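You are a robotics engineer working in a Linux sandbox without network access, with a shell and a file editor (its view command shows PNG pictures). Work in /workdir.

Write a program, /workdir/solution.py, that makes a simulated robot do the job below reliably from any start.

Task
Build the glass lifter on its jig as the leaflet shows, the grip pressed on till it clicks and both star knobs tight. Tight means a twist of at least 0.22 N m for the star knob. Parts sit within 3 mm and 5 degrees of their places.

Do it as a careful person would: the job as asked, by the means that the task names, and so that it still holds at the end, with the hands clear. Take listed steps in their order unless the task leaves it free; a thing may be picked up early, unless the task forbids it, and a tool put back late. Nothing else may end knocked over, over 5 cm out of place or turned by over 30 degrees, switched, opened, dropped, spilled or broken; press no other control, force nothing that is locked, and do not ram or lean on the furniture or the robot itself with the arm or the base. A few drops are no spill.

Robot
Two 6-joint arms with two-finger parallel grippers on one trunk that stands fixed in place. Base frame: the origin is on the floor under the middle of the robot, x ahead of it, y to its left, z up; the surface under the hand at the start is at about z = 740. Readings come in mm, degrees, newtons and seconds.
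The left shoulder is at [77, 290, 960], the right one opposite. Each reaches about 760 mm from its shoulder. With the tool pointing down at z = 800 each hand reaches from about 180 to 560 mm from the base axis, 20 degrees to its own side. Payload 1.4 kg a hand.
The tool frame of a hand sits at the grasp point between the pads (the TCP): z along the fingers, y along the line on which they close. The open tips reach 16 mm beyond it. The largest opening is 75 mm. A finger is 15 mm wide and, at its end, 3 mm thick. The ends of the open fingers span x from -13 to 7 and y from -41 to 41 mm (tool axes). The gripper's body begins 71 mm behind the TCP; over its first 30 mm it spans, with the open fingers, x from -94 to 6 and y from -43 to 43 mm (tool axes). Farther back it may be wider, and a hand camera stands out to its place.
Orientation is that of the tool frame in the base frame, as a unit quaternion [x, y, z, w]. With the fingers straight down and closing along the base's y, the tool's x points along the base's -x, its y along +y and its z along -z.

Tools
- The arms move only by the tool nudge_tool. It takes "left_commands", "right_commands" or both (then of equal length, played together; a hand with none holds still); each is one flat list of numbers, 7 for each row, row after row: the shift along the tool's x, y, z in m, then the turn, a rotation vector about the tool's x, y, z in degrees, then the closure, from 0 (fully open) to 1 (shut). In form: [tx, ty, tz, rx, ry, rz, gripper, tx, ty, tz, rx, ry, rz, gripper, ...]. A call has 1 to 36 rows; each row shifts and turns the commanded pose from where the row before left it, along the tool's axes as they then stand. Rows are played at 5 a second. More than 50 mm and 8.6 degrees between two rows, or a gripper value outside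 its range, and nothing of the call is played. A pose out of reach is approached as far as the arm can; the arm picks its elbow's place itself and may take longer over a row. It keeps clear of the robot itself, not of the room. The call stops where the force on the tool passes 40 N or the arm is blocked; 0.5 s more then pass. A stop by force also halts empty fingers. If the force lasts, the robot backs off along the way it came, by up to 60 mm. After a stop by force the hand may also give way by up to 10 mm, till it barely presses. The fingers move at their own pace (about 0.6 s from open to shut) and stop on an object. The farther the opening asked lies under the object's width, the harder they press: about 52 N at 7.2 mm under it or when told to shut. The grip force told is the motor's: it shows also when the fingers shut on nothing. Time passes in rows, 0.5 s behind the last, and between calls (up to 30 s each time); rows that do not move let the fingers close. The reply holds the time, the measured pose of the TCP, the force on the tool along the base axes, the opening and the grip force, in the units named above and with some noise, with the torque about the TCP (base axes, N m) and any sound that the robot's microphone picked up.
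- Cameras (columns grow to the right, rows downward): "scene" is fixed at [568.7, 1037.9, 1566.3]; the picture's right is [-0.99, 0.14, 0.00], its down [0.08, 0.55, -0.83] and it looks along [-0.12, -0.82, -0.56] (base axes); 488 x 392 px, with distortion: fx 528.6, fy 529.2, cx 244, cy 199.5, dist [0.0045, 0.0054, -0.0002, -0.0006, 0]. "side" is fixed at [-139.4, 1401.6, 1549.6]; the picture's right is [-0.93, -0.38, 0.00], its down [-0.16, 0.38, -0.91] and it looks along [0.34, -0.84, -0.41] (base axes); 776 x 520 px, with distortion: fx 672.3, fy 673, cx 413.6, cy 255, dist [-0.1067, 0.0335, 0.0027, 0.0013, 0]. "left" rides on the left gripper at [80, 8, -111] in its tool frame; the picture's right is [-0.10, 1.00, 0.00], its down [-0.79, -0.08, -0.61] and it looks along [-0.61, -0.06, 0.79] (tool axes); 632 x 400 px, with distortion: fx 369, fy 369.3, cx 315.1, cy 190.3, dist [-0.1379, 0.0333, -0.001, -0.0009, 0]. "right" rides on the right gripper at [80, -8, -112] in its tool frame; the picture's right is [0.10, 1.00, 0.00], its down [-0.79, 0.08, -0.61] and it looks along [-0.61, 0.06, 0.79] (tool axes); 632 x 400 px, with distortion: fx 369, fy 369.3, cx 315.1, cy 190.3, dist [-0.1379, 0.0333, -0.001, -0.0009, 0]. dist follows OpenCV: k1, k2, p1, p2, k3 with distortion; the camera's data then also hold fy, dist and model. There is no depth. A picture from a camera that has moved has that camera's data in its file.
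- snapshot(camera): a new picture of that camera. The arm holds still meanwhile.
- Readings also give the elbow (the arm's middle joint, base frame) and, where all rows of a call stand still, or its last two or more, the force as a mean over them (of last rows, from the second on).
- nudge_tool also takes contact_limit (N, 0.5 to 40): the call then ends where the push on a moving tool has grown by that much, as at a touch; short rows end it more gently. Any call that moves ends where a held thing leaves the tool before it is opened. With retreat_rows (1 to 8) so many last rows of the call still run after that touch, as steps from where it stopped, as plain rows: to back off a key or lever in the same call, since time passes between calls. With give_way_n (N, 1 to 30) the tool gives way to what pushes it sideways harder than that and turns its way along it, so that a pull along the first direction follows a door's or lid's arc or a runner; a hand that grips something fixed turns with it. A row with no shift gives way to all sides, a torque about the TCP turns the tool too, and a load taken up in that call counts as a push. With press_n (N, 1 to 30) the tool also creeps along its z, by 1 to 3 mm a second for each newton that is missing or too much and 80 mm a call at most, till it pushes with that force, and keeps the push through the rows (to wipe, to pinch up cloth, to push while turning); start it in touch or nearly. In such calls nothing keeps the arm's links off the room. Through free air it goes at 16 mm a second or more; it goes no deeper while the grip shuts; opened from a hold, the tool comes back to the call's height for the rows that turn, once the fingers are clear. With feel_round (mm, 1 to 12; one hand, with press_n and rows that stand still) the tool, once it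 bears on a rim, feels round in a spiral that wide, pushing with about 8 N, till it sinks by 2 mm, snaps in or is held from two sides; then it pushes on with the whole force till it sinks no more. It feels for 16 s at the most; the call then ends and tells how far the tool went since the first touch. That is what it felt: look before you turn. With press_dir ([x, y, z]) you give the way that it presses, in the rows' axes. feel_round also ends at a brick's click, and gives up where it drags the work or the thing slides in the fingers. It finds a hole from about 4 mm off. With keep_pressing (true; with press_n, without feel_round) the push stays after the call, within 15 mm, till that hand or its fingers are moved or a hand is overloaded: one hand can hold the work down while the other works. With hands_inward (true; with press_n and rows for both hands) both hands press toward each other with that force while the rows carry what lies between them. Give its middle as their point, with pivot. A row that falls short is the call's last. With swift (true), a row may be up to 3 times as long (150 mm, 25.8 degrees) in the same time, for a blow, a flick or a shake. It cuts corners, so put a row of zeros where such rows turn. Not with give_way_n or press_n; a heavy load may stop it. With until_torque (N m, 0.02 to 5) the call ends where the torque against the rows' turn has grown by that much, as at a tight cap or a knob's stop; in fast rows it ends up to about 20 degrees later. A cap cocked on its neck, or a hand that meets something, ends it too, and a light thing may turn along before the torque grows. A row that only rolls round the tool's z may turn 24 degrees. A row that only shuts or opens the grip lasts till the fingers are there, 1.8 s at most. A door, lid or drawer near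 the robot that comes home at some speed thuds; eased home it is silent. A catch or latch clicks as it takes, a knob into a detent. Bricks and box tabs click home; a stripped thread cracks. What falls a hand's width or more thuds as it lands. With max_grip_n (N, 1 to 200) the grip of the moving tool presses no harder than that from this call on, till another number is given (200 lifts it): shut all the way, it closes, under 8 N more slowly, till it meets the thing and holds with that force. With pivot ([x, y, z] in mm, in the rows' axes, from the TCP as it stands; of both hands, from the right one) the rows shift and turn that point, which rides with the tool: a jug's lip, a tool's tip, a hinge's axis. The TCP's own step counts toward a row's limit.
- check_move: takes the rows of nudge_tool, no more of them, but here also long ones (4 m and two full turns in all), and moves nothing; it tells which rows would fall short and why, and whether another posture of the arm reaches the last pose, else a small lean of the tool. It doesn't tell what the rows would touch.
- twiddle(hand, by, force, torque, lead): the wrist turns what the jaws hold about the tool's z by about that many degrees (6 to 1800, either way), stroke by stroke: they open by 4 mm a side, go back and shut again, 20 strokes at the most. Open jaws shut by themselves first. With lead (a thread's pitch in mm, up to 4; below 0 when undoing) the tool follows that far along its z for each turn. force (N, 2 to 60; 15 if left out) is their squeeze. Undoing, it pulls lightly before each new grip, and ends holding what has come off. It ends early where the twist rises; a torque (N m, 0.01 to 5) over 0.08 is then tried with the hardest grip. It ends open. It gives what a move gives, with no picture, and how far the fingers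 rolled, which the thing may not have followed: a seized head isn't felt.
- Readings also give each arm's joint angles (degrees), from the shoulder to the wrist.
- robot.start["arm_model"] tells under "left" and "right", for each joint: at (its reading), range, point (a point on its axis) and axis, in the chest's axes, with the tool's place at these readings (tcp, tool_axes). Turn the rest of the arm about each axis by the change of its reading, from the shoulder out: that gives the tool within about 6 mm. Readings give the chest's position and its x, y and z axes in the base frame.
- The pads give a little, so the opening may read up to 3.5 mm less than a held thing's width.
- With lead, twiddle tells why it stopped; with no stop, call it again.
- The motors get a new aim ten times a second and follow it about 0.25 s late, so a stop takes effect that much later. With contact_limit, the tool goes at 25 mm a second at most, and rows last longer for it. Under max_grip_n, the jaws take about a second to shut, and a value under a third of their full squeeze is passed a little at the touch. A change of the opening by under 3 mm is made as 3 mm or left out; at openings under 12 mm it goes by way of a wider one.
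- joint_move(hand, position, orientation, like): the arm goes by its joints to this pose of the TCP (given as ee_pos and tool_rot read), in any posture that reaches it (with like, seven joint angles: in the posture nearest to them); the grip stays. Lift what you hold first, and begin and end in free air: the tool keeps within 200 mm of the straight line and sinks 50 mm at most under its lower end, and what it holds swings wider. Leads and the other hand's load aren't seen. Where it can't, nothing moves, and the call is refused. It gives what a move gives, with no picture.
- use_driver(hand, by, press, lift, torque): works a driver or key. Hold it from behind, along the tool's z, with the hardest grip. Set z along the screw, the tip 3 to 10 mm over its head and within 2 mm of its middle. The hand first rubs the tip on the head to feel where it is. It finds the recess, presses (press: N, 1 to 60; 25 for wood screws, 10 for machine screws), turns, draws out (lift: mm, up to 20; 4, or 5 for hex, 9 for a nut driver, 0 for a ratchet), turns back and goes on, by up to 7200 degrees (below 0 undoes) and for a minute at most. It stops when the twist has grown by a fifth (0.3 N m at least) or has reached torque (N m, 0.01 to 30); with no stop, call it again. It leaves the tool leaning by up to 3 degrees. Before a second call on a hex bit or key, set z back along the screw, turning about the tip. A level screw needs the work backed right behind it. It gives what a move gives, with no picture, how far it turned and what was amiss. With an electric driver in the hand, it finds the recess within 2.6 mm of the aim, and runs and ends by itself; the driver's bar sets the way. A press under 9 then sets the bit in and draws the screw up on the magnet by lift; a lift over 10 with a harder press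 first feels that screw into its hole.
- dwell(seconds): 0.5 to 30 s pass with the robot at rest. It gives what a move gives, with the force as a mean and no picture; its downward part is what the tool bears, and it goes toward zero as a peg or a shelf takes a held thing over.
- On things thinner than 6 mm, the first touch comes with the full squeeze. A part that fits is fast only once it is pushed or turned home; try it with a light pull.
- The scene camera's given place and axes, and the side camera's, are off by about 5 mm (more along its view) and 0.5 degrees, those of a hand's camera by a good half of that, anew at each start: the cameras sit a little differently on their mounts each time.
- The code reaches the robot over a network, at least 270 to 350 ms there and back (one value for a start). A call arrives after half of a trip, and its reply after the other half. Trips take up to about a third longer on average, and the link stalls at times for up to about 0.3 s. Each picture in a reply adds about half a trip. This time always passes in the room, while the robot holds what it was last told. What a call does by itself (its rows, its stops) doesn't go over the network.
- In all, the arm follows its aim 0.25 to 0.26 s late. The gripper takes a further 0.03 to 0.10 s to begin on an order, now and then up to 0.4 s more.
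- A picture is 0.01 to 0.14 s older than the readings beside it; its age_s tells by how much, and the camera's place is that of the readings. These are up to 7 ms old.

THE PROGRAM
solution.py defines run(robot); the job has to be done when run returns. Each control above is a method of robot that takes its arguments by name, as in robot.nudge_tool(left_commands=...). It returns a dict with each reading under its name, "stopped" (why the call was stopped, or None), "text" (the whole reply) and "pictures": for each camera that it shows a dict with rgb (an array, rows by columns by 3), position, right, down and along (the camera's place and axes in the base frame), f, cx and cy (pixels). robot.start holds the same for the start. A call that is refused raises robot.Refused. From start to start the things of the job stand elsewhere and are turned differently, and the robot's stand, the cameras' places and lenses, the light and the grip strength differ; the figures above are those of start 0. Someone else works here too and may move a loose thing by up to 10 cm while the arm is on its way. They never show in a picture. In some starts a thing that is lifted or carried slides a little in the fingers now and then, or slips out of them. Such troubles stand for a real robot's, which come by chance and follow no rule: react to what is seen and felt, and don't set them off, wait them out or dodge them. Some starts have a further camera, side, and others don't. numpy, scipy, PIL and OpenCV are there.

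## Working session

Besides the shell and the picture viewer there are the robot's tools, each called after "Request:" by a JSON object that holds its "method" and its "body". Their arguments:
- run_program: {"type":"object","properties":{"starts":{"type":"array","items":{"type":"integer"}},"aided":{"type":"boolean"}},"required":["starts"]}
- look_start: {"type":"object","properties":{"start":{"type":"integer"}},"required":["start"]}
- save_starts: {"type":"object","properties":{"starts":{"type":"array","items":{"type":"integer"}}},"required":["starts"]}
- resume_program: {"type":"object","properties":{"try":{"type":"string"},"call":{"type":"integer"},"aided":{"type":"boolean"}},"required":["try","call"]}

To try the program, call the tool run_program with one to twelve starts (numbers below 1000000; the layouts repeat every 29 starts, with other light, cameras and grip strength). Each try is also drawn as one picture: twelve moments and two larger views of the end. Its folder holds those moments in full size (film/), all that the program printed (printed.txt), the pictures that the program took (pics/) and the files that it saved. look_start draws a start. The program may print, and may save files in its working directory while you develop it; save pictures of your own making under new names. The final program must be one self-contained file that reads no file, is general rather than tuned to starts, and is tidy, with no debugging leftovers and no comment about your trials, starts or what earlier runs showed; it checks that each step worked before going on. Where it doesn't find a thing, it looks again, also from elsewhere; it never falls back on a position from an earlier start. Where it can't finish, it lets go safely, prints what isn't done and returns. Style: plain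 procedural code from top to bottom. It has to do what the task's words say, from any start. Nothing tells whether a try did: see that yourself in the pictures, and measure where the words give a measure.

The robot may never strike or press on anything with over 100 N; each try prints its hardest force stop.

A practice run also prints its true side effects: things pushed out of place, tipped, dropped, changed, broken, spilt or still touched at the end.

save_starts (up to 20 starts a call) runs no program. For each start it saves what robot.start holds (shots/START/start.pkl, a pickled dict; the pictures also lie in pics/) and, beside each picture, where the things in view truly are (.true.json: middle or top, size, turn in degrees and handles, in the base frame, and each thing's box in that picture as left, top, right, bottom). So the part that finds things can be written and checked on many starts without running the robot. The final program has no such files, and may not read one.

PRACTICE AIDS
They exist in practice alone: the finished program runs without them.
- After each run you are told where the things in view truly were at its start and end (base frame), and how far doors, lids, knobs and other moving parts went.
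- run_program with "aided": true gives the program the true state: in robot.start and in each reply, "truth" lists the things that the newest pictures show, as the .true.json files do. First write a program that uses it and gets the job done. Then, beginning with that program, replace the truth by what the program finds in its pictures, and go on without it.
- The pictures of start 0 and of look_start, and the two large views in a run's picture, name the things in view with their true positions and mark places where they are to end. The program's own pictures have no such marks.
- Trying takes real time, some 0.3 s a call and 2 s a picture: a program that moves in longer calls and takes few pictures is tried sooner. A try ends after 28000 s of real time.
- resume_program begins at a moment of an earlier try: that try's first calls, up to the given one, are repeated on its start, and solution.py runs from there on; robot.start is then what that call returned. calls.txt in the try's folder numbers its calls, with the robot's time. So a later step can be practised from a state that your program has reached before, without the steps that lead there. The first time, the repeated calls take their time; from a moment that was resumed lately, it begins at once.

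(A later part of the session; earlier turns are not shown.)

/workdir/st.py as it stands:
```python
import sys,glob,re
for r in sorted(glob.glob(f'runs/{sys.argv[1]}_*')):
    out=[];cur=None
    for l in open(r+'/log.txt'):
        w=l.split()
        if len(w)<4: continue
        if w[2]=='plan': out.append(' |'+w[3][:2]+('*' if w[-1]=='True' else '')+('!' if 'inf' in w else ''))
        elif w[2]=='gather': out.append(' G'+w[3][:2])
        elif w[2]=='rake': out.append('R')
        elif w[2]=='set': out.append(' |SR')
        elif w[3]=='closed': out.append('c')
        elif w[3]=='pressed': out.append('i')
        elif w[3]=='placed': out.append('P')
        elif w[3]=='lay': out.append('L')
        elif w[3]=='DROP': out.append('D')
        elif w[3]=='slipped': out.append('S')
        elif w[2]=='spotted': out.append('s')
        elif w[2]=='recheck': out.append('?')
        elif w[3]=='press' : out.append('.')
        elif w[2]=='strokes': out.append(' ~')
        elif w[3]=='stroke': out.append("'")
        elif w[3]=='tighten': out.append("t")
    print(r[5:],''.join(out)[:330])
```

```bash
cd /workdir; cp -r src src_028; wc -l src/*; python st.py 028; ls runs 2>/dev/null | tail -20; ls | head -100
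```

```text
   224 src/10_base.py
   212 src/20_shapes.py
   170 src/30_motion.py
   239 src/40_vision.py
   190 src/50_find.py
   125 src/55_fallen.py
   102 src/57_stray.py
   274 src/60_plan.py
   148 src/70_look.py
   210 src/80_handle.py
   446 src/85_build.py
    60 src/90_run.py
  2400 total
028_start119  GgrR |paciP |paciP |sp??cDS |SRcL? |SRcL?s |SRcL?s |SRcL?s |SRcL?s |SR?s |SRcL?s |SR?s |SRcL?s |SRcL? |SRcL? |SRcL? |SRcL?s |SR?s |SR?sssss |SR?s |SRcL?s |SRcL?s |SRcL?s |SR?s |SRcL?s |SRcL?s |SR?ssss
028_start122  |paciP |pa*c |paciP |sp?? |sp??cDSs |sp??ciP |spciP |bociP |grcDSs |SRcL? |grciP.... |kn?cDSs |kn?ciiP |knciiP
028_start123  GgrR GgrR GgrR GgrR GgrR |paciP |pa? |pa |paciP |spcDSs |sp??ciP |spciP |bociP |gr!R |grcDSs |SR??cL? |grciP... |kncDSsss |SR?s |SR?s |SR?s |SR??cL?s |knciiP |knciiiiiiiiiL |knciiP
028_start125  |paciP |paciP |sp?cDSs |sp?s |spcSs |SR? |sp??ciP |sp?ciP |bociP |grcDS |SRcLSs |grciP... |kn?cDSs |kn?ciiP |knciSL |knciiP
028_start126  |pa?s |paciP |pa*c |paciP |sp??cDS |SRcL |SRcL |SRcL |SRcL |SRc |SRcL |SRc
028_start127  |paciP |paciP |spcDS |SRcL? |spciP |spciP |bociP |grcDSs |grciP... |kn?cDSs |SR?s |SR?s |SR?s |SR?s |SR?ss |SR?s |SR?s |SR?s |SR?ss |SR?s |SR?s |SR?s |SR?s |SR?s |SR?s |SR?s |SR?ss |SR?s |SR?ss |SR?s |SR?ss |SR?s |SR?s
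028_start128  |pacSL |paciP |paciP |sp? |spcDSs |sp??ciP |spciP |bociP |grcDS |SRcL? |SR??cSs |SR??cLSs |SRcL? |SR??cL? |grciP.... |kncDS |SRcL? |SR??s |SRcL? |SR?s |SRcSL? |SR?? |SRcL? |SRcL? |SRcL? |SRcL? |SRcL? |SRcL? |SRcL? |SRcL? |SRcL? |SRcL? |SRcL? |SRcL? |SRcL? |SRcL? |SRcL? |SRcL? |SRcL?
028_start130  |paciP |paciP |sp??cDS |SRcL? |spciP |sp?ciP |bociP |gr*?c |grcDSs |SR??cL? |grciP |grciP... |kn?cDSs |SR??cL?s |kn?ciiP |knciiiP
028_start132  |paciP |paciP |sp??cDSs |sp??ciP |spciiP |bo??s |bociP |gr*?s |gr!R?s |gr!R?s |gr!R?s |gr!R?s |gr!R?s |gr!R?s |gr!R?s |gr!R?s |gr!R?s |gr!R?s |gr!R?s |gr!R?s |gr!R?s |gr!R?s |gr!R?s |gr!R?s |gr!R?s |gr!R?s |gr!R?s |gr!R?s |gr!R?s |gr!R?s |gr!R?s
028_start133  GgrR |paciP |paciP |sp??cDS |SRcL? |sp??ciP |spciP |bociP |grcSs |grcDS |SRR |SRc |SRcLSs |SR??cLSs |SRcL? |SR? |gr? |SR??cL? |grciiP.... |kncDSs |knciiiP |kn*c |knciiP
028_start134  GgrR? |paciP |pacSL |paciP |spcDS |SRcL? |spciP |spciP |bociP |grcDSs |grciP... |kncDSs |knciiP |knciiiiP
028_start135  |paciiP |paciP |sp??cDSs |sp??ciP |sp?ciP |bociP |grcDS |SRcL? |grciP... |kncDSs |SR??cL?s |knciiP |kn*c |knciiP
027_start87
027_start88
027_start89
027_start91
027_start92
027_start95
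027_start97
027_start98
028_start119
028_start122
028_start123
028_start125
028_start126
028_start127
028_start128
028_start130
028_start132
028_start133
028_start134
028_start135
build.py
crop.py
crops.py
data.py
dev.py
e1.py
e2.py
e3.py
e4.py
e5.py
ed.py
kin.py
kin0.py
lg.sh
lib.py
lib0.py
lib2.py
m_a.py
m_b.py
m_c.py
m_d.py
m_e.py
m_survey.py
m_t.py
models.py
mont.py
mv.py
parts.py
pics
plot.py
replay.py
runs
shape.py
shots
solution.py
src
src_022
src_023
src_026
src_027
src_028
st.py
start0
t1.py
t10.py
t11.py
t12.py
t13.py
t14.py
t15.py
t16.py
t17.py
t18.py
t19.py
t2.py
t20.py
t21.py
t22.py
t23.py
t24.py
t25.py
t26.py
t27.py
t28.py
t3.py
t30.py
t31.py
t32.py
t33.py
t34.py
t35.py
t4.py
t40.py
t41.py
t42.py
t43.py
t44.py
t45.py
t46.py
t47.py
t48.py
t49.py
t5.py
t50.py
t51.py
t52.py
t53.py
t54.py
t55.py
t56.py
t57.py
t58.py
t6.py
t7.py
t8.py
t9.py
tmp
truth.py
vis.py
```

```bash
cd /workdir; cat lg.sh; cat m_e.py; cat m_c.py; cat dev.py
```

```text
#!/bin/bash
# lg.sh run from to pattern
awk -v a=$2 -v b=$3 '$1>=a && $1<=b' runs/$1/log.txt | grep -E "${4:-.}" | grep -v "follow miss\|pulse\|checkpoint" | sed 's/np.float64//g; s/  */ /g; s/\[ /[/g' | cut -c1-${5:-130}
DROPS={}
_travel=travel
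def travel(h,goal,width=None):
    arm=ARM[h]; t=arm['held']
    if t and DROPS.get(t['kind']) and 'bound for' in t and apart(goal,t['bound for'])<90:
        s,tilt=DROPS[t['kind']].pop()
        park(OTHER[h]); arm['parked']=False
        if tilt:
            now=tool_pose(h)@arm['in hand']; place=free_spots(t,now)[0]; out=place-shoulder(h)[:2]; b=np.degrees(np.arctan2(out[1],out[0]))
            T=frame(rz(b)@ry(-tilt)@rz(s*150-100)@FLIP,[*place,TABLE+75])
            if strain(h,[T])<9: _travel(h,T)
        else:
            path=route(h,goal,arm['asked'])
            n=int(s*len(path))
            if n>1: follow(h,path[:n],16,arm['asked'])
        say('DROP',t['kind'],round(s,2),round(tilt),apply(inv(STATE['jig']),(tool_pose(h)@arm['in hand'])[:3,3]).round())
        arm['held']=None
        play(h,[arm['aim']]*4,[arm['hold width']+8]*4)
        arm['held']=t
        play(h,[arm['aim']]*7,[0]*7)
    return _travel(h,goal,width)
def screw_down(knob): pass
_run=run
def run(robot):
    rng=np.random.default_rng(int(abs(sum(robot.start['left_ee_pos'])*10+sum(robot.start['right_force'])*1000)))
    for kind in ('spring','grip','knob'):
        DROPS[kind]=[(rng.uniform(0.7,0.97),0 if rng.random()<.7 else rng.uniform(45,65))]
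    robot=Logged(robot)
    try: _run(robot); say('time',STATE['reply']['time'])
    except Exception: say(traceback.format_exc()[-700:])
    robot.save()
_run=run
def run(robot):
    robot=Logged(robot)
    try: _run(robot); say('time',STATE['reply']['time'])
    except Exception: say(traceback.format_exc()[-700:])
    robot.save()
import pickle,time,traceback,copy
np.set_printoptions(precision=2,suppress=True,linewidth=200)
LOGF=[]
def log(*a):
    s='%3d %6.1f '%(len(getattr(STATE.get('robot'),'calls',[])),STATE['reply']['time'] if 'reply' in STATE else 0)+' '.join(str(round(float(x),2)) if isinstance(x,(float,np.floating)) else str(x) for x in a)
    if not LOGF: LOGF.append(open('log.txt','w'))
    LOGF[0].write(s+'\n'); LOGF[0].flush()
def say(*a):
    log('##',*a); print(*[round(float(x),2) if isinstance(x,(float,np.floating)) else x for x in a])
class Logged:
    def __init__(s,robot): s._r=robot; s.start=robot.start; s.Refused=robot.Refused; s.calls=[]; s.t0=time.time()
    def __getattr__(s,n):
        f=getattr(s._r,n)
        def call(**k):
            r=f(**k); s.calls.append((n,k,{a:b for a,b in dict(r).items() if a!='pictures'},{h:ARM[h].get('aim') for h in ARM}))
            extra=[l for l in r['text'].split('\n') if not l.startswith(('left','right','time','chest','picture','taken'))]
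            if extra and n!='snapshot': log('   reply',n,extra)
            return r
        return call
    def save(s): pickle.dump(s.calls,open('calls.pkl','wb')); pickle.dump(KEPT,open('kept.pkl','wb'))
def draw(p,fits,scale=1.5):
    im=cv2.resize(np.clip(p['image'],0,255).astype(np.uint8)[...,::-1],None,fx=scale,fy=scale,interpolation=cv2.INTER_CUBIC)
    for m in fits:
        if m and m.get('count'):
            for a,g in zip(project(p,apply(m['T'],m['edges'][:,:3])),m['good']): cv2.circle(im,tuple(np.round(((a+.5)*scale-.5)*16).astype(int).tolist()),12,(0,255,0) if g else (255,0,255),-1,cv2.LINE_AA,4)
    return im
def show(name,p,*fits):
    cv2.imwrite('v%03d_%s.jpg'%(len(getattr(STATE.get('robot'),'calls',[])),name),cv2.rotate(draw(p,fits),cv2.ROTATE_180),[1,92])
def slim(p): return dict(p,image=np.clip(p['image']*.8,0,255).round().astype(np.uint8))
def fat(p): return dict(p,image=p['image'].astype(np.float32)/.8)
def checkpoint(name):
    S={k:v for k,v in STATE.items() if k not in('robot','reply')}
    A={h:dict(ARM[h],lens={k:(v if k!='image' else None) for k,v in ARM[h]['lens'].items() if k!='colours'}) for h in ARM}
    pickle.dump((S,A),open('cp_%s.pkl'%name,'wb')); log('checkpoint',name)
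def restore(robot,path):
    S,A=pickle.load(open(path,'rb')); STATE.clear(); STATE.update(S,robot=robot); ARM.update(A); STATE['reply']=dict(time=0)
def torques(h):
    r=STATE['reply']; P,A,T=chain(h,ARM[h]['q'])
    return np.cross(A,T[:3,3]-P)@np.array(r[h+'_force'])/1000+A@np.array(r[h+'_ft_torque'])
KEPT=[]
_show=show
def show(name,p,*fits):
    _show(name,p,*fits)
    KEPT.append(dict(name=name,call=len(getattr(STATE.get('robot'),'calls',[])),p=slim({k:v for k,v in p.items() if k!='colours'}),T=[m and m['T'] for m in fits],arm=copy.deepcopy({k:v for k,v in ARM[p['hand']].items() if k!='lens'}),things=copy.deepcopy(STATE.get('things')),jig=STATE.get('jig')))
```

```bash
cd /workdir; cat src/60_plan.py src/70_look.py
```

```text
# ------------------------------------------------------------------ planning

ROUND = range(0, 360, 15)
# pinch: height of the pinched faces' middle; tips: lowest height of the finger tips; turns of the hand on the
# part; offsets along it; squeeze in N; slant: how far the hand's pitch may be from the best one for one point of cost
GRASP = dict(pad=dict(pinch=17, tips=9, width=12.0, turns=(0, 90, 180, 270), offsets=(0,), squeeze=200, slant=22),
             spring=dict(pinch=7.5, tips=2.5, width=24.9, turns=ROUND, offsets=(0,), squeeze=20, slant=22),
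             body=dict(pinch=39.6, tips=26, width=21.7, turns=(0, 180), offsets=(0, -20, 20), squeeze=200, slant=15),
             grip=dict(pinch=7.5, tips=2, width=29.0, turns=(0, 180), offsets=(0, -18, 18, -38), squeeze=30, slant=15),
             knob=dict(pinch=12.6, tips=4, width=41.0, turns=ROUND, offsets=(0,), squeeze=200, slant=15))
GRASP.update({'spring tipped': dict(GRASP['spring'], pinch=19, tips=12, width=13.6, turns=(0, 180), squeeze=12),
              'grip tipped': dict(GRASP['grip'], pinch=23, tips=16, width=13.7, offsets=(0, -18, 18), squeeze=20),
              'knob tipped': dict(GRASP['knob'], pinch=21, tips=14, width=18.0, turns=(0, 180), squeeze=30),
              'grip flipped': dict(GRASP['grip'], pinch=7, offsets=(-38,), slant=8, pitch=40),
              'knob flipped': dict(GRASP['knob'], pinch=6.5, tips=2, slant=8, pitch=40)})
DEPTH = dict(pad=36, spring=11, body=22, grip=11, knob=14)
WEIGHT_OF = dict(pad=0.6, spring=0.0, body=2.0, grip=0.2, knob=0.2)
RAKE_TIPS = dict(pad=10, spring=4, body=36, grip=4, knob=5)
PITCHES = (0, 8, 16, 23, 29, 35, 40, 44, 48, -10, -20, -30)
GAP, NARROW_GAP = 16.0, 7.0
SHELF = 140.0


def hand_points(h, width):
    """Points on the outside of the gripper, its camera and the wrist, in the tool frame."""
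    z = np.array([16, 11, 6, 0, -7, -14, -24, -36, -51, -68])
    back, thick = np.interp(-z, [-16, 14, 51, 68], [-9, -28, -53, -80]), np.interp(-z, [-16, 14, 51], [2, 6.5, 23])
    fingers = [(x, f * (width / 2 + y), level) for level, b, t in zip(z, back, thick)
               for x in (7.5, b / 2 + 3.75, b) for y in (0, t) for f in (1, -1)]
    wide = max(43, width / 2 + 23)
    body = itertools.product(np.linspace(-94, 7, 5), np.linspace(-wide, wide, 5), (-69, -101))
    camera = itertools.product((35, 64, 96), 8 * SIDE[h] + np.array([-18, 0, 18]), (-94, -130))
    wrist = [circle(45, level, -44, 8) for level in (-140, -190, -240)]
    return np.vstack([fingers, list(body), list(camera), *wrist])


def map_at(cells, X):
    index = np.clip(((X[:, :2] - CORNER) / CELL).round().astype(int), 0, np.array(cells.shape) - 1)
    return cells[index[:, 0], index[:, 1]]


def gap_to_things(X, ignore, least):
    """The least distance of points from the jig and the parts, if that is under a given one."""
    for thing in [*STATE['things'], dict(kind='jig', pose=raised(STATE['jig'], 1 - LEVEL_DOUBT))]:
        if any(thing is other for other in ignore):
            continue
        shape, Y = SHAPE[thing['kind']], apply(inv(thing['pose']), X)
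        for corners, planes in zip(shape['corners'], shape['planes']):
            near = Y[((Y > corners.min(0) - least) & (Y < corners.max(0) + least)).all(1)]
            if len(near):
                least = min(least, (near @ planes[:, :3].T + planes[:, 3]).max(1).min())
        if least < 0:
            break
    return least


def clearance(X, ignore=()):
    """The least distance of points from the room, the jig and the parts."""
    return gap_to_things(X, ignore, min(25.0, (X[:, 2] - map_at(STATE['room'], X)).min()))


def grasp_pose(kind, turn, pitch, offset):
    """The tool's pose on a part."""
    g = GRASP[kind]
    depth = (g['pinch'] - g['tips'] - 8 * abs(np.sin(np.radians(pitch)))) / np.cos(np.radians(pitch))
    return frame(rz(turn)) @ pointing([offset, 0, g['pinch']], 0, pitch) @ shift([1, 0, depth - 16])


def off_shelf(h, q):
    """How far the hand stays in front of the robot's own shelf."""
    corners = [(96, -20, -130), (96, 20, -130), (96, -20, -94), (96, 20, -94), (-94, -45, -70), (-94, 45, -70),
               (7, -60, -70), (7, 60, -70)]
    return apply(forward(h, q), corners)[:, 0].min() - SHELF


def strain(h, poses):
    """The cost of the worst of some tool poses: high near the joints' limits, infinite out of reach."""
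    worst = 0.0
    for T in poses:
        q = joints_for(h, T)
        if q is None or off_shelf(h, q) < 0:
            return np.inf
        margin = np.minimum(q - LOW, HIGH - q) / [20, 20, 25, 8, 30, 20]
        worst = max(worst, 1.5 * (np.clip(1 - margin, 0, 1) ** 2).sum() + (q[5] / 170) ** 2 + (q[0] / 70) ** 2)
    return worst


def pose_cost(h, T, hover, width, ignore):
    """The cost of working at a tool pose that is reached from a hover pose."""
    cost = strain(h, (T, hover))
    if cost < np.inf:
        points = hand_points(h, width)
        free = clearance(np.vstack([apply(between(T, hover, s), points) for s in (0, 0.2, 0.5, 1)]), ignore)
        aside = clearance(apply(shift([0, 0, 7]) @ T, points), ignore)
        cost += np.inf if free < 1 else max(0, 9 - aside) / 3
    return cost


def backed_off(T, mm):
    return T @ shift([0, 0, -mm])


def raised(T, mm):
    return shift([0, 0, mm]) @ T


def hold_costs(h, thing, pose, taking):
    """The cost of each way to hold a part at a pose, by turn, pitch and offset."""
    kind = thing['kind']
    g = GRASP[kind]
    costs = np.zeros((len(g['turns']), len(PITCHES), len(g['offsets'])))
    for index in np.ndindex(costs.shape):
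        T = pose @ grasp_pose(kind, g['turns'][index[0]], PITCHES[index[1]], g['offsets'][index[2]])
        costs[index] = pose_cost(h, T, backed_off(T, 55) if taking else raised(T, 55), g['width'] + GAP, [thing])
        if taking and costs[index] == np.inf:
            costs[index] = 4 + pose_cost(h, T, backed_off(T, 55), g['width'] + NARROW_GAP, [thing])
        if 'stray' in kind and costs[index] < np.inf and clearance(apply(T, hand_points(h, g['width'] - 9)), [thing]) < 1:
            costs[index] = np.inf
    return costs


def best_move(thing, goal, exact, taking=None):
    """The cheapest way to move a part to a goal, if any, in one go: cost, hand and grasp. exact: it must be level there."""
    kind, best = thing['kind'], (np.inf, None, None)
    g = GRASP[kind]
    for h in HANDS:
        take = hold_costs(h, thing, thing['pose'], True) if taking is None else taking[h]
        if take.min() == np.inf:
            continue
        put = np.zeros_like(take) if goal is None else hold_costs(h, thing, goal, False)
        slant = (np.array(PITCHES)[:, None] - g.get('pitch', 0)) / (g['slant'] if exact else 30)
        awkward = slant ** 2 + (np.array(g['offsets']) / 25) ** 2
        costs = take + awkward + (put if kind == 'pad' else put.min(0))
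        turn, pitch, offset = np.unravel_index(costs.argmin(), costs.shape)
        if costs.min() < best[0]:
            best = costs.min(), h, grasp_pose(kind, g['turns'][turn], PITCHES[pitch], g['offsets'][offset])
    return best


def elbow_room(thing):
    """For each cell, how far the bare table around it is free of all but this part; below 0 where it is not free."""
    free = STATE['bare'] * (STATE['room'] <= TABLE)
    for other in [*STATE['things'], dict(kind='jig', pose=STATE['jig'])]:
        if other is not thing:
            free = free * (1 - footprint(other['kind'], other['pose'], free.shape, CORNER))
    free = np.pad(free.astype(np.uint8), 1)
    return (cv2.distanceTransform(free, cv2.DIST_L2, 5) - cv2.distanceTransform(1 - free, cv2.DIST_L2, 5))[1:-1, 1:-1] * CELL


def free_spots(thing, goal):
    """Places on the bare table where a part can be set down on its way to a goal, the handiest first."""
    size = np.linalg.norm(load_points(thing['kind'])[:, :2], axis=1).max()
    width = elbow_room(thing)
    reach = [[np.linalg.norm(GRID - shoulder(h)[:2], axis=2) if np.linalg.norm(T[:2, 3] - shoulder(h)[:2]) < 680 else 9e3
              + 0 * width for h in HANDS] for T in (thing['pose'], goal)]
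    cost = sum((np.abs(np.array(pair) - 390).min(0) / 90) ** 2 for pair in reach)
    cost = cost + np.linalg.norm(GRID - goal[:2, 3], axis=2) / 400 + np.clip(size + 50 - width, 0, None) / 20
    cost[(width < size + 14) | (GRID[..., 0] < 250)] = np.inf
    spots = []
    while len(spots) < 4 and cost.min() < np.inf:
        spots.append(GRID[np.unravel_index(cost.argmin(), cost.shape)])
        cost[np.linalg.norm(GRID - spots[-1], axis=2) < 70] = np.inf
    return spots


def plan_move(thing, goal):
    """Plans a part's way to the jig: cost, hand, grasp, and a pose on the table if it has to be regripped there."""
    taking = {h: hold_costs(h, thing, thing['pose'], True) for h in HANDS}
    best = (*best_move(thing, goal, True, taking), None)
    if best[0] > 4.5 and min(costs.min() for costs in taking.values()) < np.inf:
        turns = dict(pad=(0, 90, 180, 270), grip=(0, 45, 90, 135), body=(0,)).get(thing['kind'], (0,))
        for place, turn in itertools.product(free_spots(thing, goal), turns):
            stop = frame(goal[:3, :3] @ rz(turn), [*place, TABLE])
            cost, h, grasp = best_move(thing, stop, False, taking)
            if cost + 2 < best[0]:
                start, thing['pose'] = thing['pose'], stop
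                cost += 2 + best_move(thing, goal, True)[0]
                thing['pose'] = start
                best = min(best, (cost, h, grasp, stop), key=lambda plan: plan[0])
    return best


def hook_point(thing, R, pull, aside):
    """Where, from a part's middle, fingers that are turned as R meet it when they come along a line beside that middle."""
    X, across = SHAPE[thing['kind']]['edges'][:, POINT] @ thing['pose'][:3, :3].T, np.cross(UP, pull)
    X = X[(X[:, 2] > RAKE_TIPS[family(thing['kind'])]) & (np.abs(X @ across - aside) < 9)]
    if not len(X):
        return np.zeros(3)
    first = X[(X[:, 2] * (R[:, 2] @ pull) / R[2, 2] - X @ pull).argmax()]
    return first + (aside - first @ across) * across


def rake_pose(thing, R, pull, aside):
    """Where shut fingers, turned as R, go down behind a part to draw it along."""
    hook, tips = hook_point(thing, R, pull, aside), RAKE_TIPS[family(thing['kind'])]
    corners = np.array([[-9, 0, 16], [7, 0, 16]]) @ R.T
    lowest = corners[:, 2].min()
    rise = max(0.0, (hook[2] - tips - corners[:, 2].mean() + lowest) / -R[2, 2])
    touch = R @ [-1 - 0.3 * rise, 0, 16 - rise]
    return frame(R, thing['pose'][:3, 3] + (hook - touch) * [1, 1, 0] - 12 * pull + (tips - lowest) * UP)


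def drawn_along(thing, R, pull, aside, length):
    """The poses of a part, one for every 10 mm that it is drawn. Hooked beside its middle, a grip swings round."""
    T, hook, turn, poses = thing['pose'], hook_point(thing, R, pull, aside) * [1, 1, 0], 0.0, []
    for gone in np.arange(0, length + 1, 10):
        lever = rz(turn) @ hook
        poses.append(frame(rz(turn) @ T[:3, :3], T[:3, 3] + hook + gone * pull - lever))
        turn += np.degrees(10 * np.cross(lever, pull)[2] / (30 ** 2 + lever @ lever)) * (aside != 0)
    return poses


def reach_needed(h, kind, T):
    """How far out a hand must go to get behind a part; within easy reach, no less is counted."""
    out = T[:2, 3] - shoulder(h)[:2]
    return max(485, np.linalg.norm(out) + 25 * abs(T[:2, 0] @ unit(out)) * (family(kind) == 'grip'))


def plan_rake(thing):
    """Plans how to draw a part nearer or into the open: cost, hand, turn of the tool, way, line and length of the pull."""
    kind, pose, best = thing['kind'], thing['pose'], (np.inf, None, None, None, None, None)
    free, points = elbow_room(thing), load_points(kind)
    for h, lean, roll, bearing in itertools.product(HANDS, (0, 20, 30, 38, 45, 51, 56, 61), range(-105, 106, 15), (-20, 0, 20)):
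        out = (pose[:3, 3] - shoulder(h)) * [1, 1, 0]
        R = rz(np.degrees(np.arctan2(out[1], out[0])) + bearing) @ ry(-lean) @ rz(roll) @ FLIP
        inward = unit(R[:, 1] * [1, 1, 0]) * (-1 if R[:, 1] @ out > 0 else 1)
        if strain(h, [frame(R, pose[:3, 3] + 16 * (UP - R[:, 2]))]) == np.inf:
            continue
        for swerve, aside in itertools.product((0, -12, 12) if lean else (0, 180), (0, -22, 22) if family(kind) == 'grip' else (0,)):
            pull = rz(swerve) @ inward
            slant = np.degrees(np.arcsin(min(1, abs(pose[:3, 0] @ pull)))) * (family(kind) in ('grip', 'body'))
            start = rake_pose(thing, R, pull, aside)
            if 38 < slant < (91 if aside else 78) or strain(h, [start]) == np.inf:
                continue
            poses = drawn_along(thing, R, pull, aside, 40 if aside else 160)
            gaps = np.array([map_at(free, apply(T, points)).min() for T in poses])
            needed = np.array([reach_needed(h, kind, T) for T in poses])
            worth = (needed[0] - needed) / 12 - np.arange(len(poses)) / 10 - np.clip(30 - gaps, 0, None) / 6
            worth = np.where(np.minimum.accumulate(gaps) >= min(gaps[0] - 2, 12), worth - worth[0], 0)
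            length = 10.0 * worth.argmax()
            cost = (lean / 40) ** 2 + (wrap(swerve, 180) / 10) ** 2 + (min(slant, 30) / 18) ** 2 - worth.max()
            if length and cost < best[0]:
                cost += max(pose_cost(h, T, raised(T, 35), 0, [thing])
                            for T in (shift(s * pull) @ start for s in np.linspace(0, length + 8, 4)))
                best = min(best, (cost, h, R, pull, aside, length), key=lambda plan: plan[0])
    return best


def route(h, goal, width):
    """A joint path to a tool pose that keeps the hand and its load clear, and as low as that allows."""
    arm = ARM[h]
    start, end = arm['q'], joints_for(h, goal, 4)
    if end is None:
        raise Failed('a pose is out of reach')
    points, ignore = np.vstack([hand_points(h, width), hand_points(h, arm['width'])]), []
    if arm['held']:
        points, ignore = np.vstack([points, apply(arm['in hand'], load_points(arm['held']['kind']))]), [arm['held']]
    tried = []
    for lift, tuck in itertools.product((0, 4, 8, 14, 22, 32), (0, 1)):
        up = np.array([0, -lift * (1 + tuck), lift * tuck * 1.2, lift * (1 - 0.2 * tuck), 0, 0])
        stops = [start, *(np.clip(q + up, np.minimum(LOW, q), np.maximum(HIGH, q)) for q in (start, end)), end]
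        legs = [np.linspace(a, b, 2 + int(np.abs(b - a).max() / 3))[1:] for a, b in zip(stops, stops[1:])]
        path = np.vstack(legs)
        free = [min(clearance(apply(true_chain(h, q)[2], points), ignore), off_shelf(h, q) + 16) for q in (start, *path)]
        tried.append((min(free) - min(16, free[0], free[-1]), path))
        if tried[-1][0] > -1.5:
            break
    spare, path = max(tried, key=lambda option: option[0])
    log(h, 'route', len(tried), spare)  #D
    if spare < -12:
        raise Failed('there is no clear way for the %s hand' % h)
    return path


# ------------------------------------------------------------------ looking around

PARK = {h: pointing([240, 490 * SIDE[h], 950], 40 * SIDE[h]) for h in HANDS}
# place of the tool, its yaw and its pitch
SURVEY = dict(left=[((360, 270, 960), 85, 0), ((370, 430, 955), -90, 0), ((400, 260, 980), 5, 10),
                    ((370, 150, 955), -90, 0), ((400, 90, 950), -25, 12), ((380, 200, 950), -50, 0)],
              right=[((340, -380, 960), -85, 0), ((360, -510, 955), 72, 0), ((400, -360, 980), -10, 10),
                     ((370, -230, 955), 90, 0), ((400, -170, 950), 25, 12), ((380, -280, 950), 50, 0)])


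def travel(h, goal, width=None):
    """Takes a hand to a pose by a clear way; the other hand makes room first."""
    arm = ARM[h]
    if goal is not PARK[h]:
        park(OTHER[h])
    arm['parked'] = goal is PARK[h]
    width = arm['asked'] if width is None else width
    return follow(h, route(h, goal, width), 16 if arm['held'] else 28, width)


def park(h):
    if not ARM[h]['parked']:
        travel(h, PARK[h])


def sweep(h, views, aside=(0, 0, 0)):
    """Takes pictures from high above everything on the table, the last one with open fingers."""
    pictures = []
    for view in views:
        q = joints_for(h, shift(aside) @ pointing(*view), 8)
        if q is not None:
            follow(h, [q], 28, OPEN if view is views[-1] else 0.0)
            pictures.append(snapshot(h))
    follow(h, [joints_for(h, PARK[h], 8)], 28, 0.0)
    return pictures


def first_look():
    """Looks over the table with both hands and finds how their cameras sit."""
    pictures = [develop(h, STATE['robot'].start['pictures'][h]) for h in HANDS]
    for h in HANDS:
        follow(h, [joints_for(h, PARK[h], 8)], 28)
    for h in HANDS:
        pictures += sweep(h, SURVEY[h])
        fit_mount(h, [p for p in pictures if p['hand'] == h])
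        ARM[h].update(parked=True, lens=pictures[-2])
    return pictures


def shown_from(p, camera, places):
    X = apply(inv(camera), places)
    return in_view(p, X, project(p, X), p['mask']) * np.clip((640 - np.linalg.norm(X, axis=1)) / 240, 0, 1)


def look_around(places, wanted, views):
    """Yields pictures, each from where a hand's camera shows most of the wanted places not shown before."""
    places, options = np.c_[places, np.full(len(places), TABLE)], []
    for h, bearing, reach, turn, pitch in itertools.product(HANDS, range(-60, 61, 15), (260, 340, 420),
                                                            range(-105, 106, 35), (0, 15)):
        T = pointing(shoulder(h) + rz(bearing) @ [reach, 0, -35], bearing + turn, pitch)
        if strain(h, [T]) < 3 and abs(T[1, 3]) < 560 and clearance(apply(T, hand_points(h, 0))) > 20:
            options.append((h, T, shown_from(ARM[h]['lens'], T @ ARM[h]['mount'], places)))
    for _ in range(views):
        h, T, shown = options.pop(int(np.argmax([option[2] @ wanted for option in options])))
        wanted = wanted * (1 - 0.85 * shown)
        travel(h, T, 0.0)
        yield snapshot(h)


def look_for(thing, likely, views):
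    """Yields pictures taken in search of a part, first around some likely places, each with its best match or None."""
    places = GRID[5::10, 5::10].reshape(-1, 2)
    off = np.linalg.norm(places[:, None] - np.array(likely)[None, :, :2], axis=2).min(1)
    inside = (STATE['room'][5::10, 5::10].ravel() <= TABLE) & (places[:, 0] < 800) & (np.abs(places[:, 1] + 100) < 620)
    for p in look_around(places, inside * (0.004 + np.exp(-(off / 110) ** 4)), views):
        m = spot(p, thing, None, 0.0)
        show('search', p, m)  #D
        m and log('spotted', m['kind'], m['pose'][:3, 3], lean_of(m['pose']), m['score'], m['merit'])  #D
        yield p, m


def examine(thing, place):
    """Looks at a place from four sides. Gives whether a small part shows there, and if so notes its bulk."""
    options, taken, pictures = [], [], []
    others, around = surroundings(thing, place), place + circle(15, 8, n=8)
    for h, turn, pitch, side in itertools.product(HANDS, range(0, 360, 20), (-25, 0, 20), (-80, 80)):
        T = pointing([*place[:2], TABLE + 25], turn, pitch) @ shift([45, side, -130])
        if strain(h, [T]) < 3 and clearance(apply(T, hand_points(h, 0)), [thing]) > 20:
            eye = apply(T, ARM[h]['mount'][:3, 3])
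            options.append((h, T, unit(eye - place), crossings(others, around, eye)[0].mean() + strain(h, [T]) / 15))
    while options and len(pictures) < 4:
        spread = [min((np.linalg.norm(o[2] - way) for way in taken), default=o[2][2]) - o[3] for o in options]
        h, T, way, _ = options.pop(int(np.argmax(spread)))
        travel(h, T, 0.0)
        p = snapshot(h)
        p['camera'] = STATE['jig'] @ inv(locate_work(h, p)) @ camera_pose(p)
        show('examine', p)  #D
        taken.append(way)
        pictures.append(p)
    points = carve(pictures, thing, place) if len(pictures) > 1 else None
    log('examined', place, np.round(taken, 1).tolist(), points is not None)  #D
    if points is not None:
        note_bulk(thing, points)
    return points is not None


def search(thing, likely):
    """Finds a part that is not where it was. A small one that does not lie plainly in the open is examined closely."""
    kind, found, examined = family(thing['kind']), [], []
    for p, m in look_for(thing, likely, 12):
        found += [m] if m else []
        if m and m['merit'] > (0.7 if kind in AREA else 0.45):
            break
        for place in blobs(p, thing)[:2] if kind in AREA else ():
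            if all(np.linalg.norm(place - other) > 40 for other in examined):
                examined.append(place)
                if examine(thing, place):
                    return
    if not found:
        raise Failed('a %s cannot be found' % kind)
    m = max(found, key=lambda tried: tried['merit'])
    if m['merit'] < 0.7:
        found += [again for _, again in look_for(thing, [m['pose'][:3, 3]], 2) if again]
        m = max(found, key=lambda tried: tried['merit'])
    thing.update(kind=m['kind'], pose=m['pose'])


def survey():
    """Finds the jig and the parts, calibrates the arms and maps the room."""
    pictures, further = first_look(), [(-45, 0), (20, -70), (0, 70)]
    while not find_jig(pictures):
        if not further:
            raise Failed('the jig cannot be found')
        ahead, outward = further.pop(0)
        for h in HANDS:
            pictures += sweep(h, SURVEY[h][3:], (ahead, outward * SIDE[h], 0))
    missing = []
    for kind, count in COUNT.items():
        found = take_stock(pictures, kind)[:count]
        STATE['things'] += found
        missing += [dict(kind=kind)] * (count - len(found))
    map_room(pictures)
    unseen = GRID[(STATE['bare'] == 0) & (GRID[..., 0] > STATE['jig'][0, 3] - 180)][::200]
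    for thing in map(dict, missing):
        search(thing, unseen)
        STATE['things'].append(thing)
```

```bash
cd /workdir; cat src/80_handle.py src/90_run.py
```

```text
# ------------------------------------------------------------------ taking and setting down

def nearest_turn(kind, T, like):
    """Of a part's equivalent poses, the one that is turned most like another pose."""
    turn = yaw_of(inv(T) @ like)
    return T @ frame(rz(turn - wrap(turn, SYMMETRY[kind]) if SYMMETRY[kind] else turn))


def look_at(h, thing, likely):
    """Brings a loose part's pose up to date. False if it lies on another side, or the hand had to leave to find it."""
    p = snapshot(h)
    if 'stray' in thing['kind']:
        thing['pose'] = locate_work(h, p) @ thing['by jig']
        return True
    m = recheck(p, thing)
    show('look_' + thing['kind'], p, m)  #D
    if m is None:
        search(thing, [likely[:3, 3]])
        return False
    same = m['kind'] == thing['kind']
    thing.update(kind=m['kind'], pose=nearest_turn(m['kind'], m['pose'], likely))
    log(h, 'look', thing['kind'], untwist(inv(likely) @ thing['pose']), m['score'], m['count'])  #D
    return same


def look_again(h, thing):
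    """Finds a part after the fingers have touched it."""
    if 'stray' in thing['kind']:
        search(thing, [thing['pose'][:3, 3]])
    else:
        look_at(h, thing, thing['pose'])


def take(h, thing, grasp):
    """Picks a part up. False if it lay elsewhere or did not come along; its pose is then up to date."""
    arm, kind = ARM[h], thing['kind']
    g = GRASP[kind]
    goal, planned = thing['pose'] @ grasp, thing['pose']
    low, opening = max(24, TOP[kind] - g['tips'] + 8), g['width'] + GAP
    if pose_cost(h, goal, backed_off(goal, 55), opening, [thing]) == np.inf:
        opening = g['width'] + NARROW_GAP
    for back in (low + 40, low):
        if back > low:
            travel(h, backed_off(goal, back), opening)
        else:
            go_straight(h, backed_off(goal, back), 10)
        if not look_at(h, thing, planned):
            return False
        grip_on = thing['pose'] @ frame(rz(yaw_of(inv(thing['pose']) @ planned))) if len(g['turns']) > 4 else thing['pose']
        goal = grip_on @ grasp
        if apart(goal, planned @ grasp) > 12 or abs(yaw_of(inv(planned) @ grip_on)) > 8 or joints_for(h, goal, 3) is None:
            return False
    go_straight(h, goal, 5)
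    settle(h, goal, [0, 0, 10], (1.0, 1.0, 2.0, 2.0), 5)
    before = tool_pose(h)
    width = set_fingers(h, 0.0, 7, max_grip_n=g['squeeze'])
    log(h, 'closed', width, 'error', untwist(inv(goal) @ before), 'after', untwist(inv(goal) @ tool_pose(h)))  #D
    if (width < 6 if 'stray' in kind else abs(width - g['width'] + 1) > 4.5):
        let_go(h, opening, backed_off(goal, low + 40))
        look_again(h, thing)
        return False
    if not on_jig(thing['pose']) and lean_of(thing['pose']) < 3:
        thing['home'] = thing['pose']
    in_hand = inv(before) @ thing['pose']
    in_hand[1, 3] -= apply(in_hand, [*grasp[:2, 3], g['pinch']])[1]
    arm.update({'held': thing, 'in hand': in_hand, 'first in hand': in_hand, 'hold width': width, 'hold score': None,
                'weight': WEIGHT_OF[family(kind)], 'trail': [before[:3, 3]]})
    go_straight(h, raised(tool_pose(h), 58 if on_jig(thing['pose']) else 28), 6)
    if kind not in LYING:
        check_hold(h, snapshot(h))
    return True


def rake(thing, plan):
    """Draws a part over the table with shut fingers, and finds where it came to lie."""
    _, h, R, pull, aside, length = plan
    log('rake', thing['kind'], plan[0], h, 180 - lean_of(R), pull, aside, length)  #D
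    planned = thing['pose']
    travel(h, raised(rake_pose(thing, R, pull, aside), 35), 0.0)
    if not look_at(h, thing, planned):
        return
    start = rake_pose(thing, R, pull, aside)
    end = shift((length + 8) * pull) @ start
    if apart(thing['pose'], planned) > 15 or any(joints_for(h, T, 3) is None for T in (start, end)):
        return
    go_straight(h, raised(start, 14), 6)
    go_straight(h, start, 3)
    settle(h, start, [0, 0, 16], (2.0, 1.2, 4.0, 4.0), 4)
    go_straight(h, end, 6)
    show('raked', snapshot(h))  #D
    go_straight(h, shift(35 * UP - 8 * pull) @ end, 6)
    thing['pose'] = drawn_along(thing, R, pull, aside, length)[-1]
    look_again(h, thing)


def let_go(h, width, away):
    """Opens the fingers and leaves straight."""
    ARM[h].update(held=None, weight=0.0, press=0.0)
    play(h, [neutral(h, ARM[h]['q'])] * 5, [width] * 5, max_grip_n=200)
    go_straight(h, away, 7)


def fit_held(h, p):
    """Fits the held part in the hand's own picture. It can slide along the pads and swing between them."""
    arm = ARM[h]
    kind, in_hand = arm['held']['kind'], arm['in hand']
    shape, to_camera = SHAPE[kind], inv(arm['mount'])

    def fit_near(pose, spread, start=None):
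        to_part = adjoint(inv(pose) @ shift([0, 0, 10]))
        prior = np.linalg.inv(to_part @ np.diag(np.square(spread)) @ to_part.T)
        if kind == 'spring':
            ray = np.r_[unit(inv(to_camera @ pose)[:3, 3]), 0, 0, 0]
            prior += 30 * np.outer(ray, ray) + np.diag([0, 0, 0, 1, 1, 1e4])
        return fit(p, to_camera @ pose, shape, prior, start, (9, 5, 3, 2.5) if spread[0] > 1 else (3, 2.5))

    spread = [3, 1, 4, 1, 1.5, 1] if kind == 'spring' else [4, 1, 4, 2, 6, 3]
    m, before = fit_near(in_hand, spread), arm['hold score']
    if before:
        same = fit_near(in_hand, [0.2, 0.2, 0.2, 0.2, 0.3, 0.2])
        m = same if same['score'] > max(m['score'], before) - 0.14 else m
    enough, margin = min(0.72, (before or 0.85) - 0.2), 0.1
    for swing, sunk in itertools.product((0, -8, 8, -16, 16, -30, 30, -45, 45, -60, 60), (0, 0.35, 0.7)):
        if m['score'] > (enough if abs(swing) < 20 else 0.55):
            break
        pose = frame(ry(swing), [0, 0, 10]) @ shift([0, 0, -10]) @ in_hand @ shift([0, 0, -sunk * DEPTH[family(kind)]])
        start = slide(p, to_camera @ pose, shape, 36, 3)[0]
        if kind == 'knob':
            start = spin(p, start, shape, TURNS[kind])
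        tried = fit_near(pose, spread, start)
        if tried['score'] > m['score'] + margin:
            m, margin = tried, 0.0
    return m


def check_hold(h, p):
    """Measures how the part sits in the hand."""
    arm = ARM[h]
    m = fit_held(h, p)
    log(h, 'held', arm['held']['kind'], arm['width'], untwist(arm['mount'] @ m['T'] @ inv(arm['in hand'])), m['score'], m['count'])  #D
    STATE['last held'] = m  #D
    show('held', p, m)  #D
    arm['trail'].append(tool_pose(h)[:3, 3])
    if m['score'] < 0.45:
        raise Slipped(h)
    arm.update({'in hand': arm['mount'] @ m['T'], 'hold score': m['score']})
    if np.abs(untwist(inv(arm['first in hand']) @ arm['in hand']) / [9, 9, 0.55 * DEPTH[arm['held']['kind']], 14, 14, 90]).max() > 1:
        raise Slipped(h)


def best_turn(h, goal):
    """The turn of the held part, among those that fit its place, at which the hand sets it down most easily."""
    arm = ARM[h]
    thing = arm['held']
    g = GRASP[thing['kind']]
    turns = [frame(rz(a)) for a in (g['turns'] if thing['kind'] != 'pad' else (0,))]
    poses = [goal @ turn @ inv(arm['in hand']) for turn in turns]
    costs = [min(pose_cost(h, raised(T, 3), raised(T, 55), g['width'] + 10, [thing]), 20 + strain(h, [T])) for T in poses]
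    log(h, 'best turn', min(costs))  #D
    return turns[int(np.argmin(costs))]


def release(h):
    """Lets the held part go where it stands. The hand leaves upward, or backward if the part is to topple."""
    arm = ARM[h]
    thing, T = arm['held'], tool_pose(h)
    thing.update(kind=family(thing['kind']), pose=T @ arm['in hand'] @ LYING.get(thing['kind'], np.eye(4)),
                 tumbled=thing['kind'] in LYING)
    let_go(h, min(OPEN, arm['hold width'] + 13), raised(T, 58) if lean_of(thing['pose']) < 15 else backed_off(T, 58))


def set_down(h, goal):
    """Sets the held part down on the table, at a pose of the tool, and looks how it lies."""
    thing = ARM[h]['held']
    travel(h, raised(goal, 28))
    go_straight(h, goal, 4)
    bear(h, 3.0)
    show('down', snapshot(h))  #D
    release(h)
    T = thing['pose']
    thing['pose'] = frame(rz(yaw_of(rotm(unit(np.cross(T[:3, 2], UP)) * lean_of(T)) @ T[:3, :3])), [*T[:2, 3], TABLE])
    look_at(h, thing, thing['pose'])


def lay_aside(h):
    """Sets the held part down on a free place on the table, as nearly upright as the hand can turn it."""
    arm = ARM[h]
    thing, in_hand = arm['held'], arm['in hand']
    now = thing['pose'] = tool_pose(h) @ in_hand
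    up = (in_hand @ LYING.get(thing['kind'], np.eye(4)))[:3, 2]
    axis, full = unit(np.cross(up, UP) + [0, 1e-6, 0]), np.degrees(np.arccos(np.clip(-up[2], -1, 1)))
    load, hand = apply(in_hand, load_points(thing['kind'])), hand_points(h, arm['width'] + 13)
    home, options = thing.get('home', now), []
    places = [*free_spots(thing, now), home[:2, 3], now[:2, 3]]
    for tilt in {min(full, tilt) for tilt in (0, 15, 28, 40, 46, 52, 58, 66, 74, 82)}:
        R = FLIP @ rotm(-tilt * axis)
        drop = max(0.0, (load @ R[2]).min() - (hand @ R[2]).min() + 1)
        middle = [*(R @ (load.min(0) + load.max(0)) / 2)[:2], (load @ R[2]).min() - drop]
        for place, turn in itertools.product(places, range(0, 360, 30)):
            T = frame(rz(turn + yaw_of(home) - yaw_of(R @ in_hand[:3, :3])), [*place, TABLE]) @ frame(R, -np.array(middle))
            cost = min(pose_cost(h, raised(T, 3), raised(T, 55), arm['width'] + 13, [thing]), 40 + strain(h, [T]))
            if cost < np.inf:
                crowded = 30 - gap_to_things(apply(T, load), [thing], 30)
                options.append((cost + (full - tilt) / 4 + drop / 2 + crowded / 6 + 20 * (crowded > 29), T, full - tilt, drop))
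    if not options:
        raise Failed('there is no place for a %s' % family(thing['kind']))
    log(h, 'lay aside', thing['kind'], full, [round(float(v), 1) for v in np.array(min(options, key=lambda option: option[0]), object)[[0, 2, 3]]])  #D
    set_down(h, min(options, key=lambda option: option[0])[1])


def begin(robot):
    """Sets up the state from the first readings."""
    STATE.clear()
    STATE.update(robot=robot, sightings=[], things=[], heard='')
    for h in HANDS:
        raw = robot.start['pictures'][h]
        tool = frame(Rotation.from_quat(robot.start[h + '_tool_rot']).as_matrix(), robot.start[h + '_ee_pos'])
        axes = Rotation.from_matrix(np.array([raw['right'], raw['down'], raw['along']]).T).as_matrix()
        mount = inv(tool) @ frame(axes, raw['position'])
        ARM[h] = {'errors': ARM_MEAN, 'mount': mount, 'stated mount': mount, 'asked': OPEN, 'weight': 0.0,
                  'drag': np.array([BIAS - FRICTION, BIAS + FRICTION]), 'breakaway': np.array([BREAKAWAY] * 2),
                  'press': 0.0, 'along': 0.0, 'held': None, 'parked': False}
    note(robot.start)
    for h in HANDS:
        anchor(h)


def build():
    """Follows the leaflet step by step."""
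    survey()
    checkpoint('survey')  #D
    gather()
    checkpoint('gather')  #D
    for kind, count in COUNT.items():
        for number in range(count):
            thing = mount(kind)
            checkpoint('%s%d' % (kind, number))  #D
            if kind == 'grip':
                press_home(thing)
                checkpoint('clicked')  #D
                if not STATE.get('screw', True): return  #D
            if kind == 'knob':
                screw_down(thing)
                checkpoint('tight%d' % number)  #D
    for knob in mounted('knob'):
        if knob is not thing:
            screw_down(knob)


def clear_hands():
    """Sets down whatever is still held and takes both hands away from the work."""
    for h in HANDS:
        try:
            if ARM[h]['held']:
                recover(h)
            park(h)
        except (Failed, STATE['robot'].Refused) as reason:
            print('The %s hand stays where it is: %s.' % (h, reason))


def run(robot):
    begin(robot)
    try:
        build()
        print('The glass lifter is built: the grip has clicked and both knobs are tight.')
    except (Failed, robot.Refused) as reason:
        left_over = ', '.join(family(t['kind']) for t in loose())
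        print('Not finished: %s. Not mounted: %s.' % (reason, left_over or 'none of the parts found'))
    if 'room' in STATE:
        clear_hands()
```

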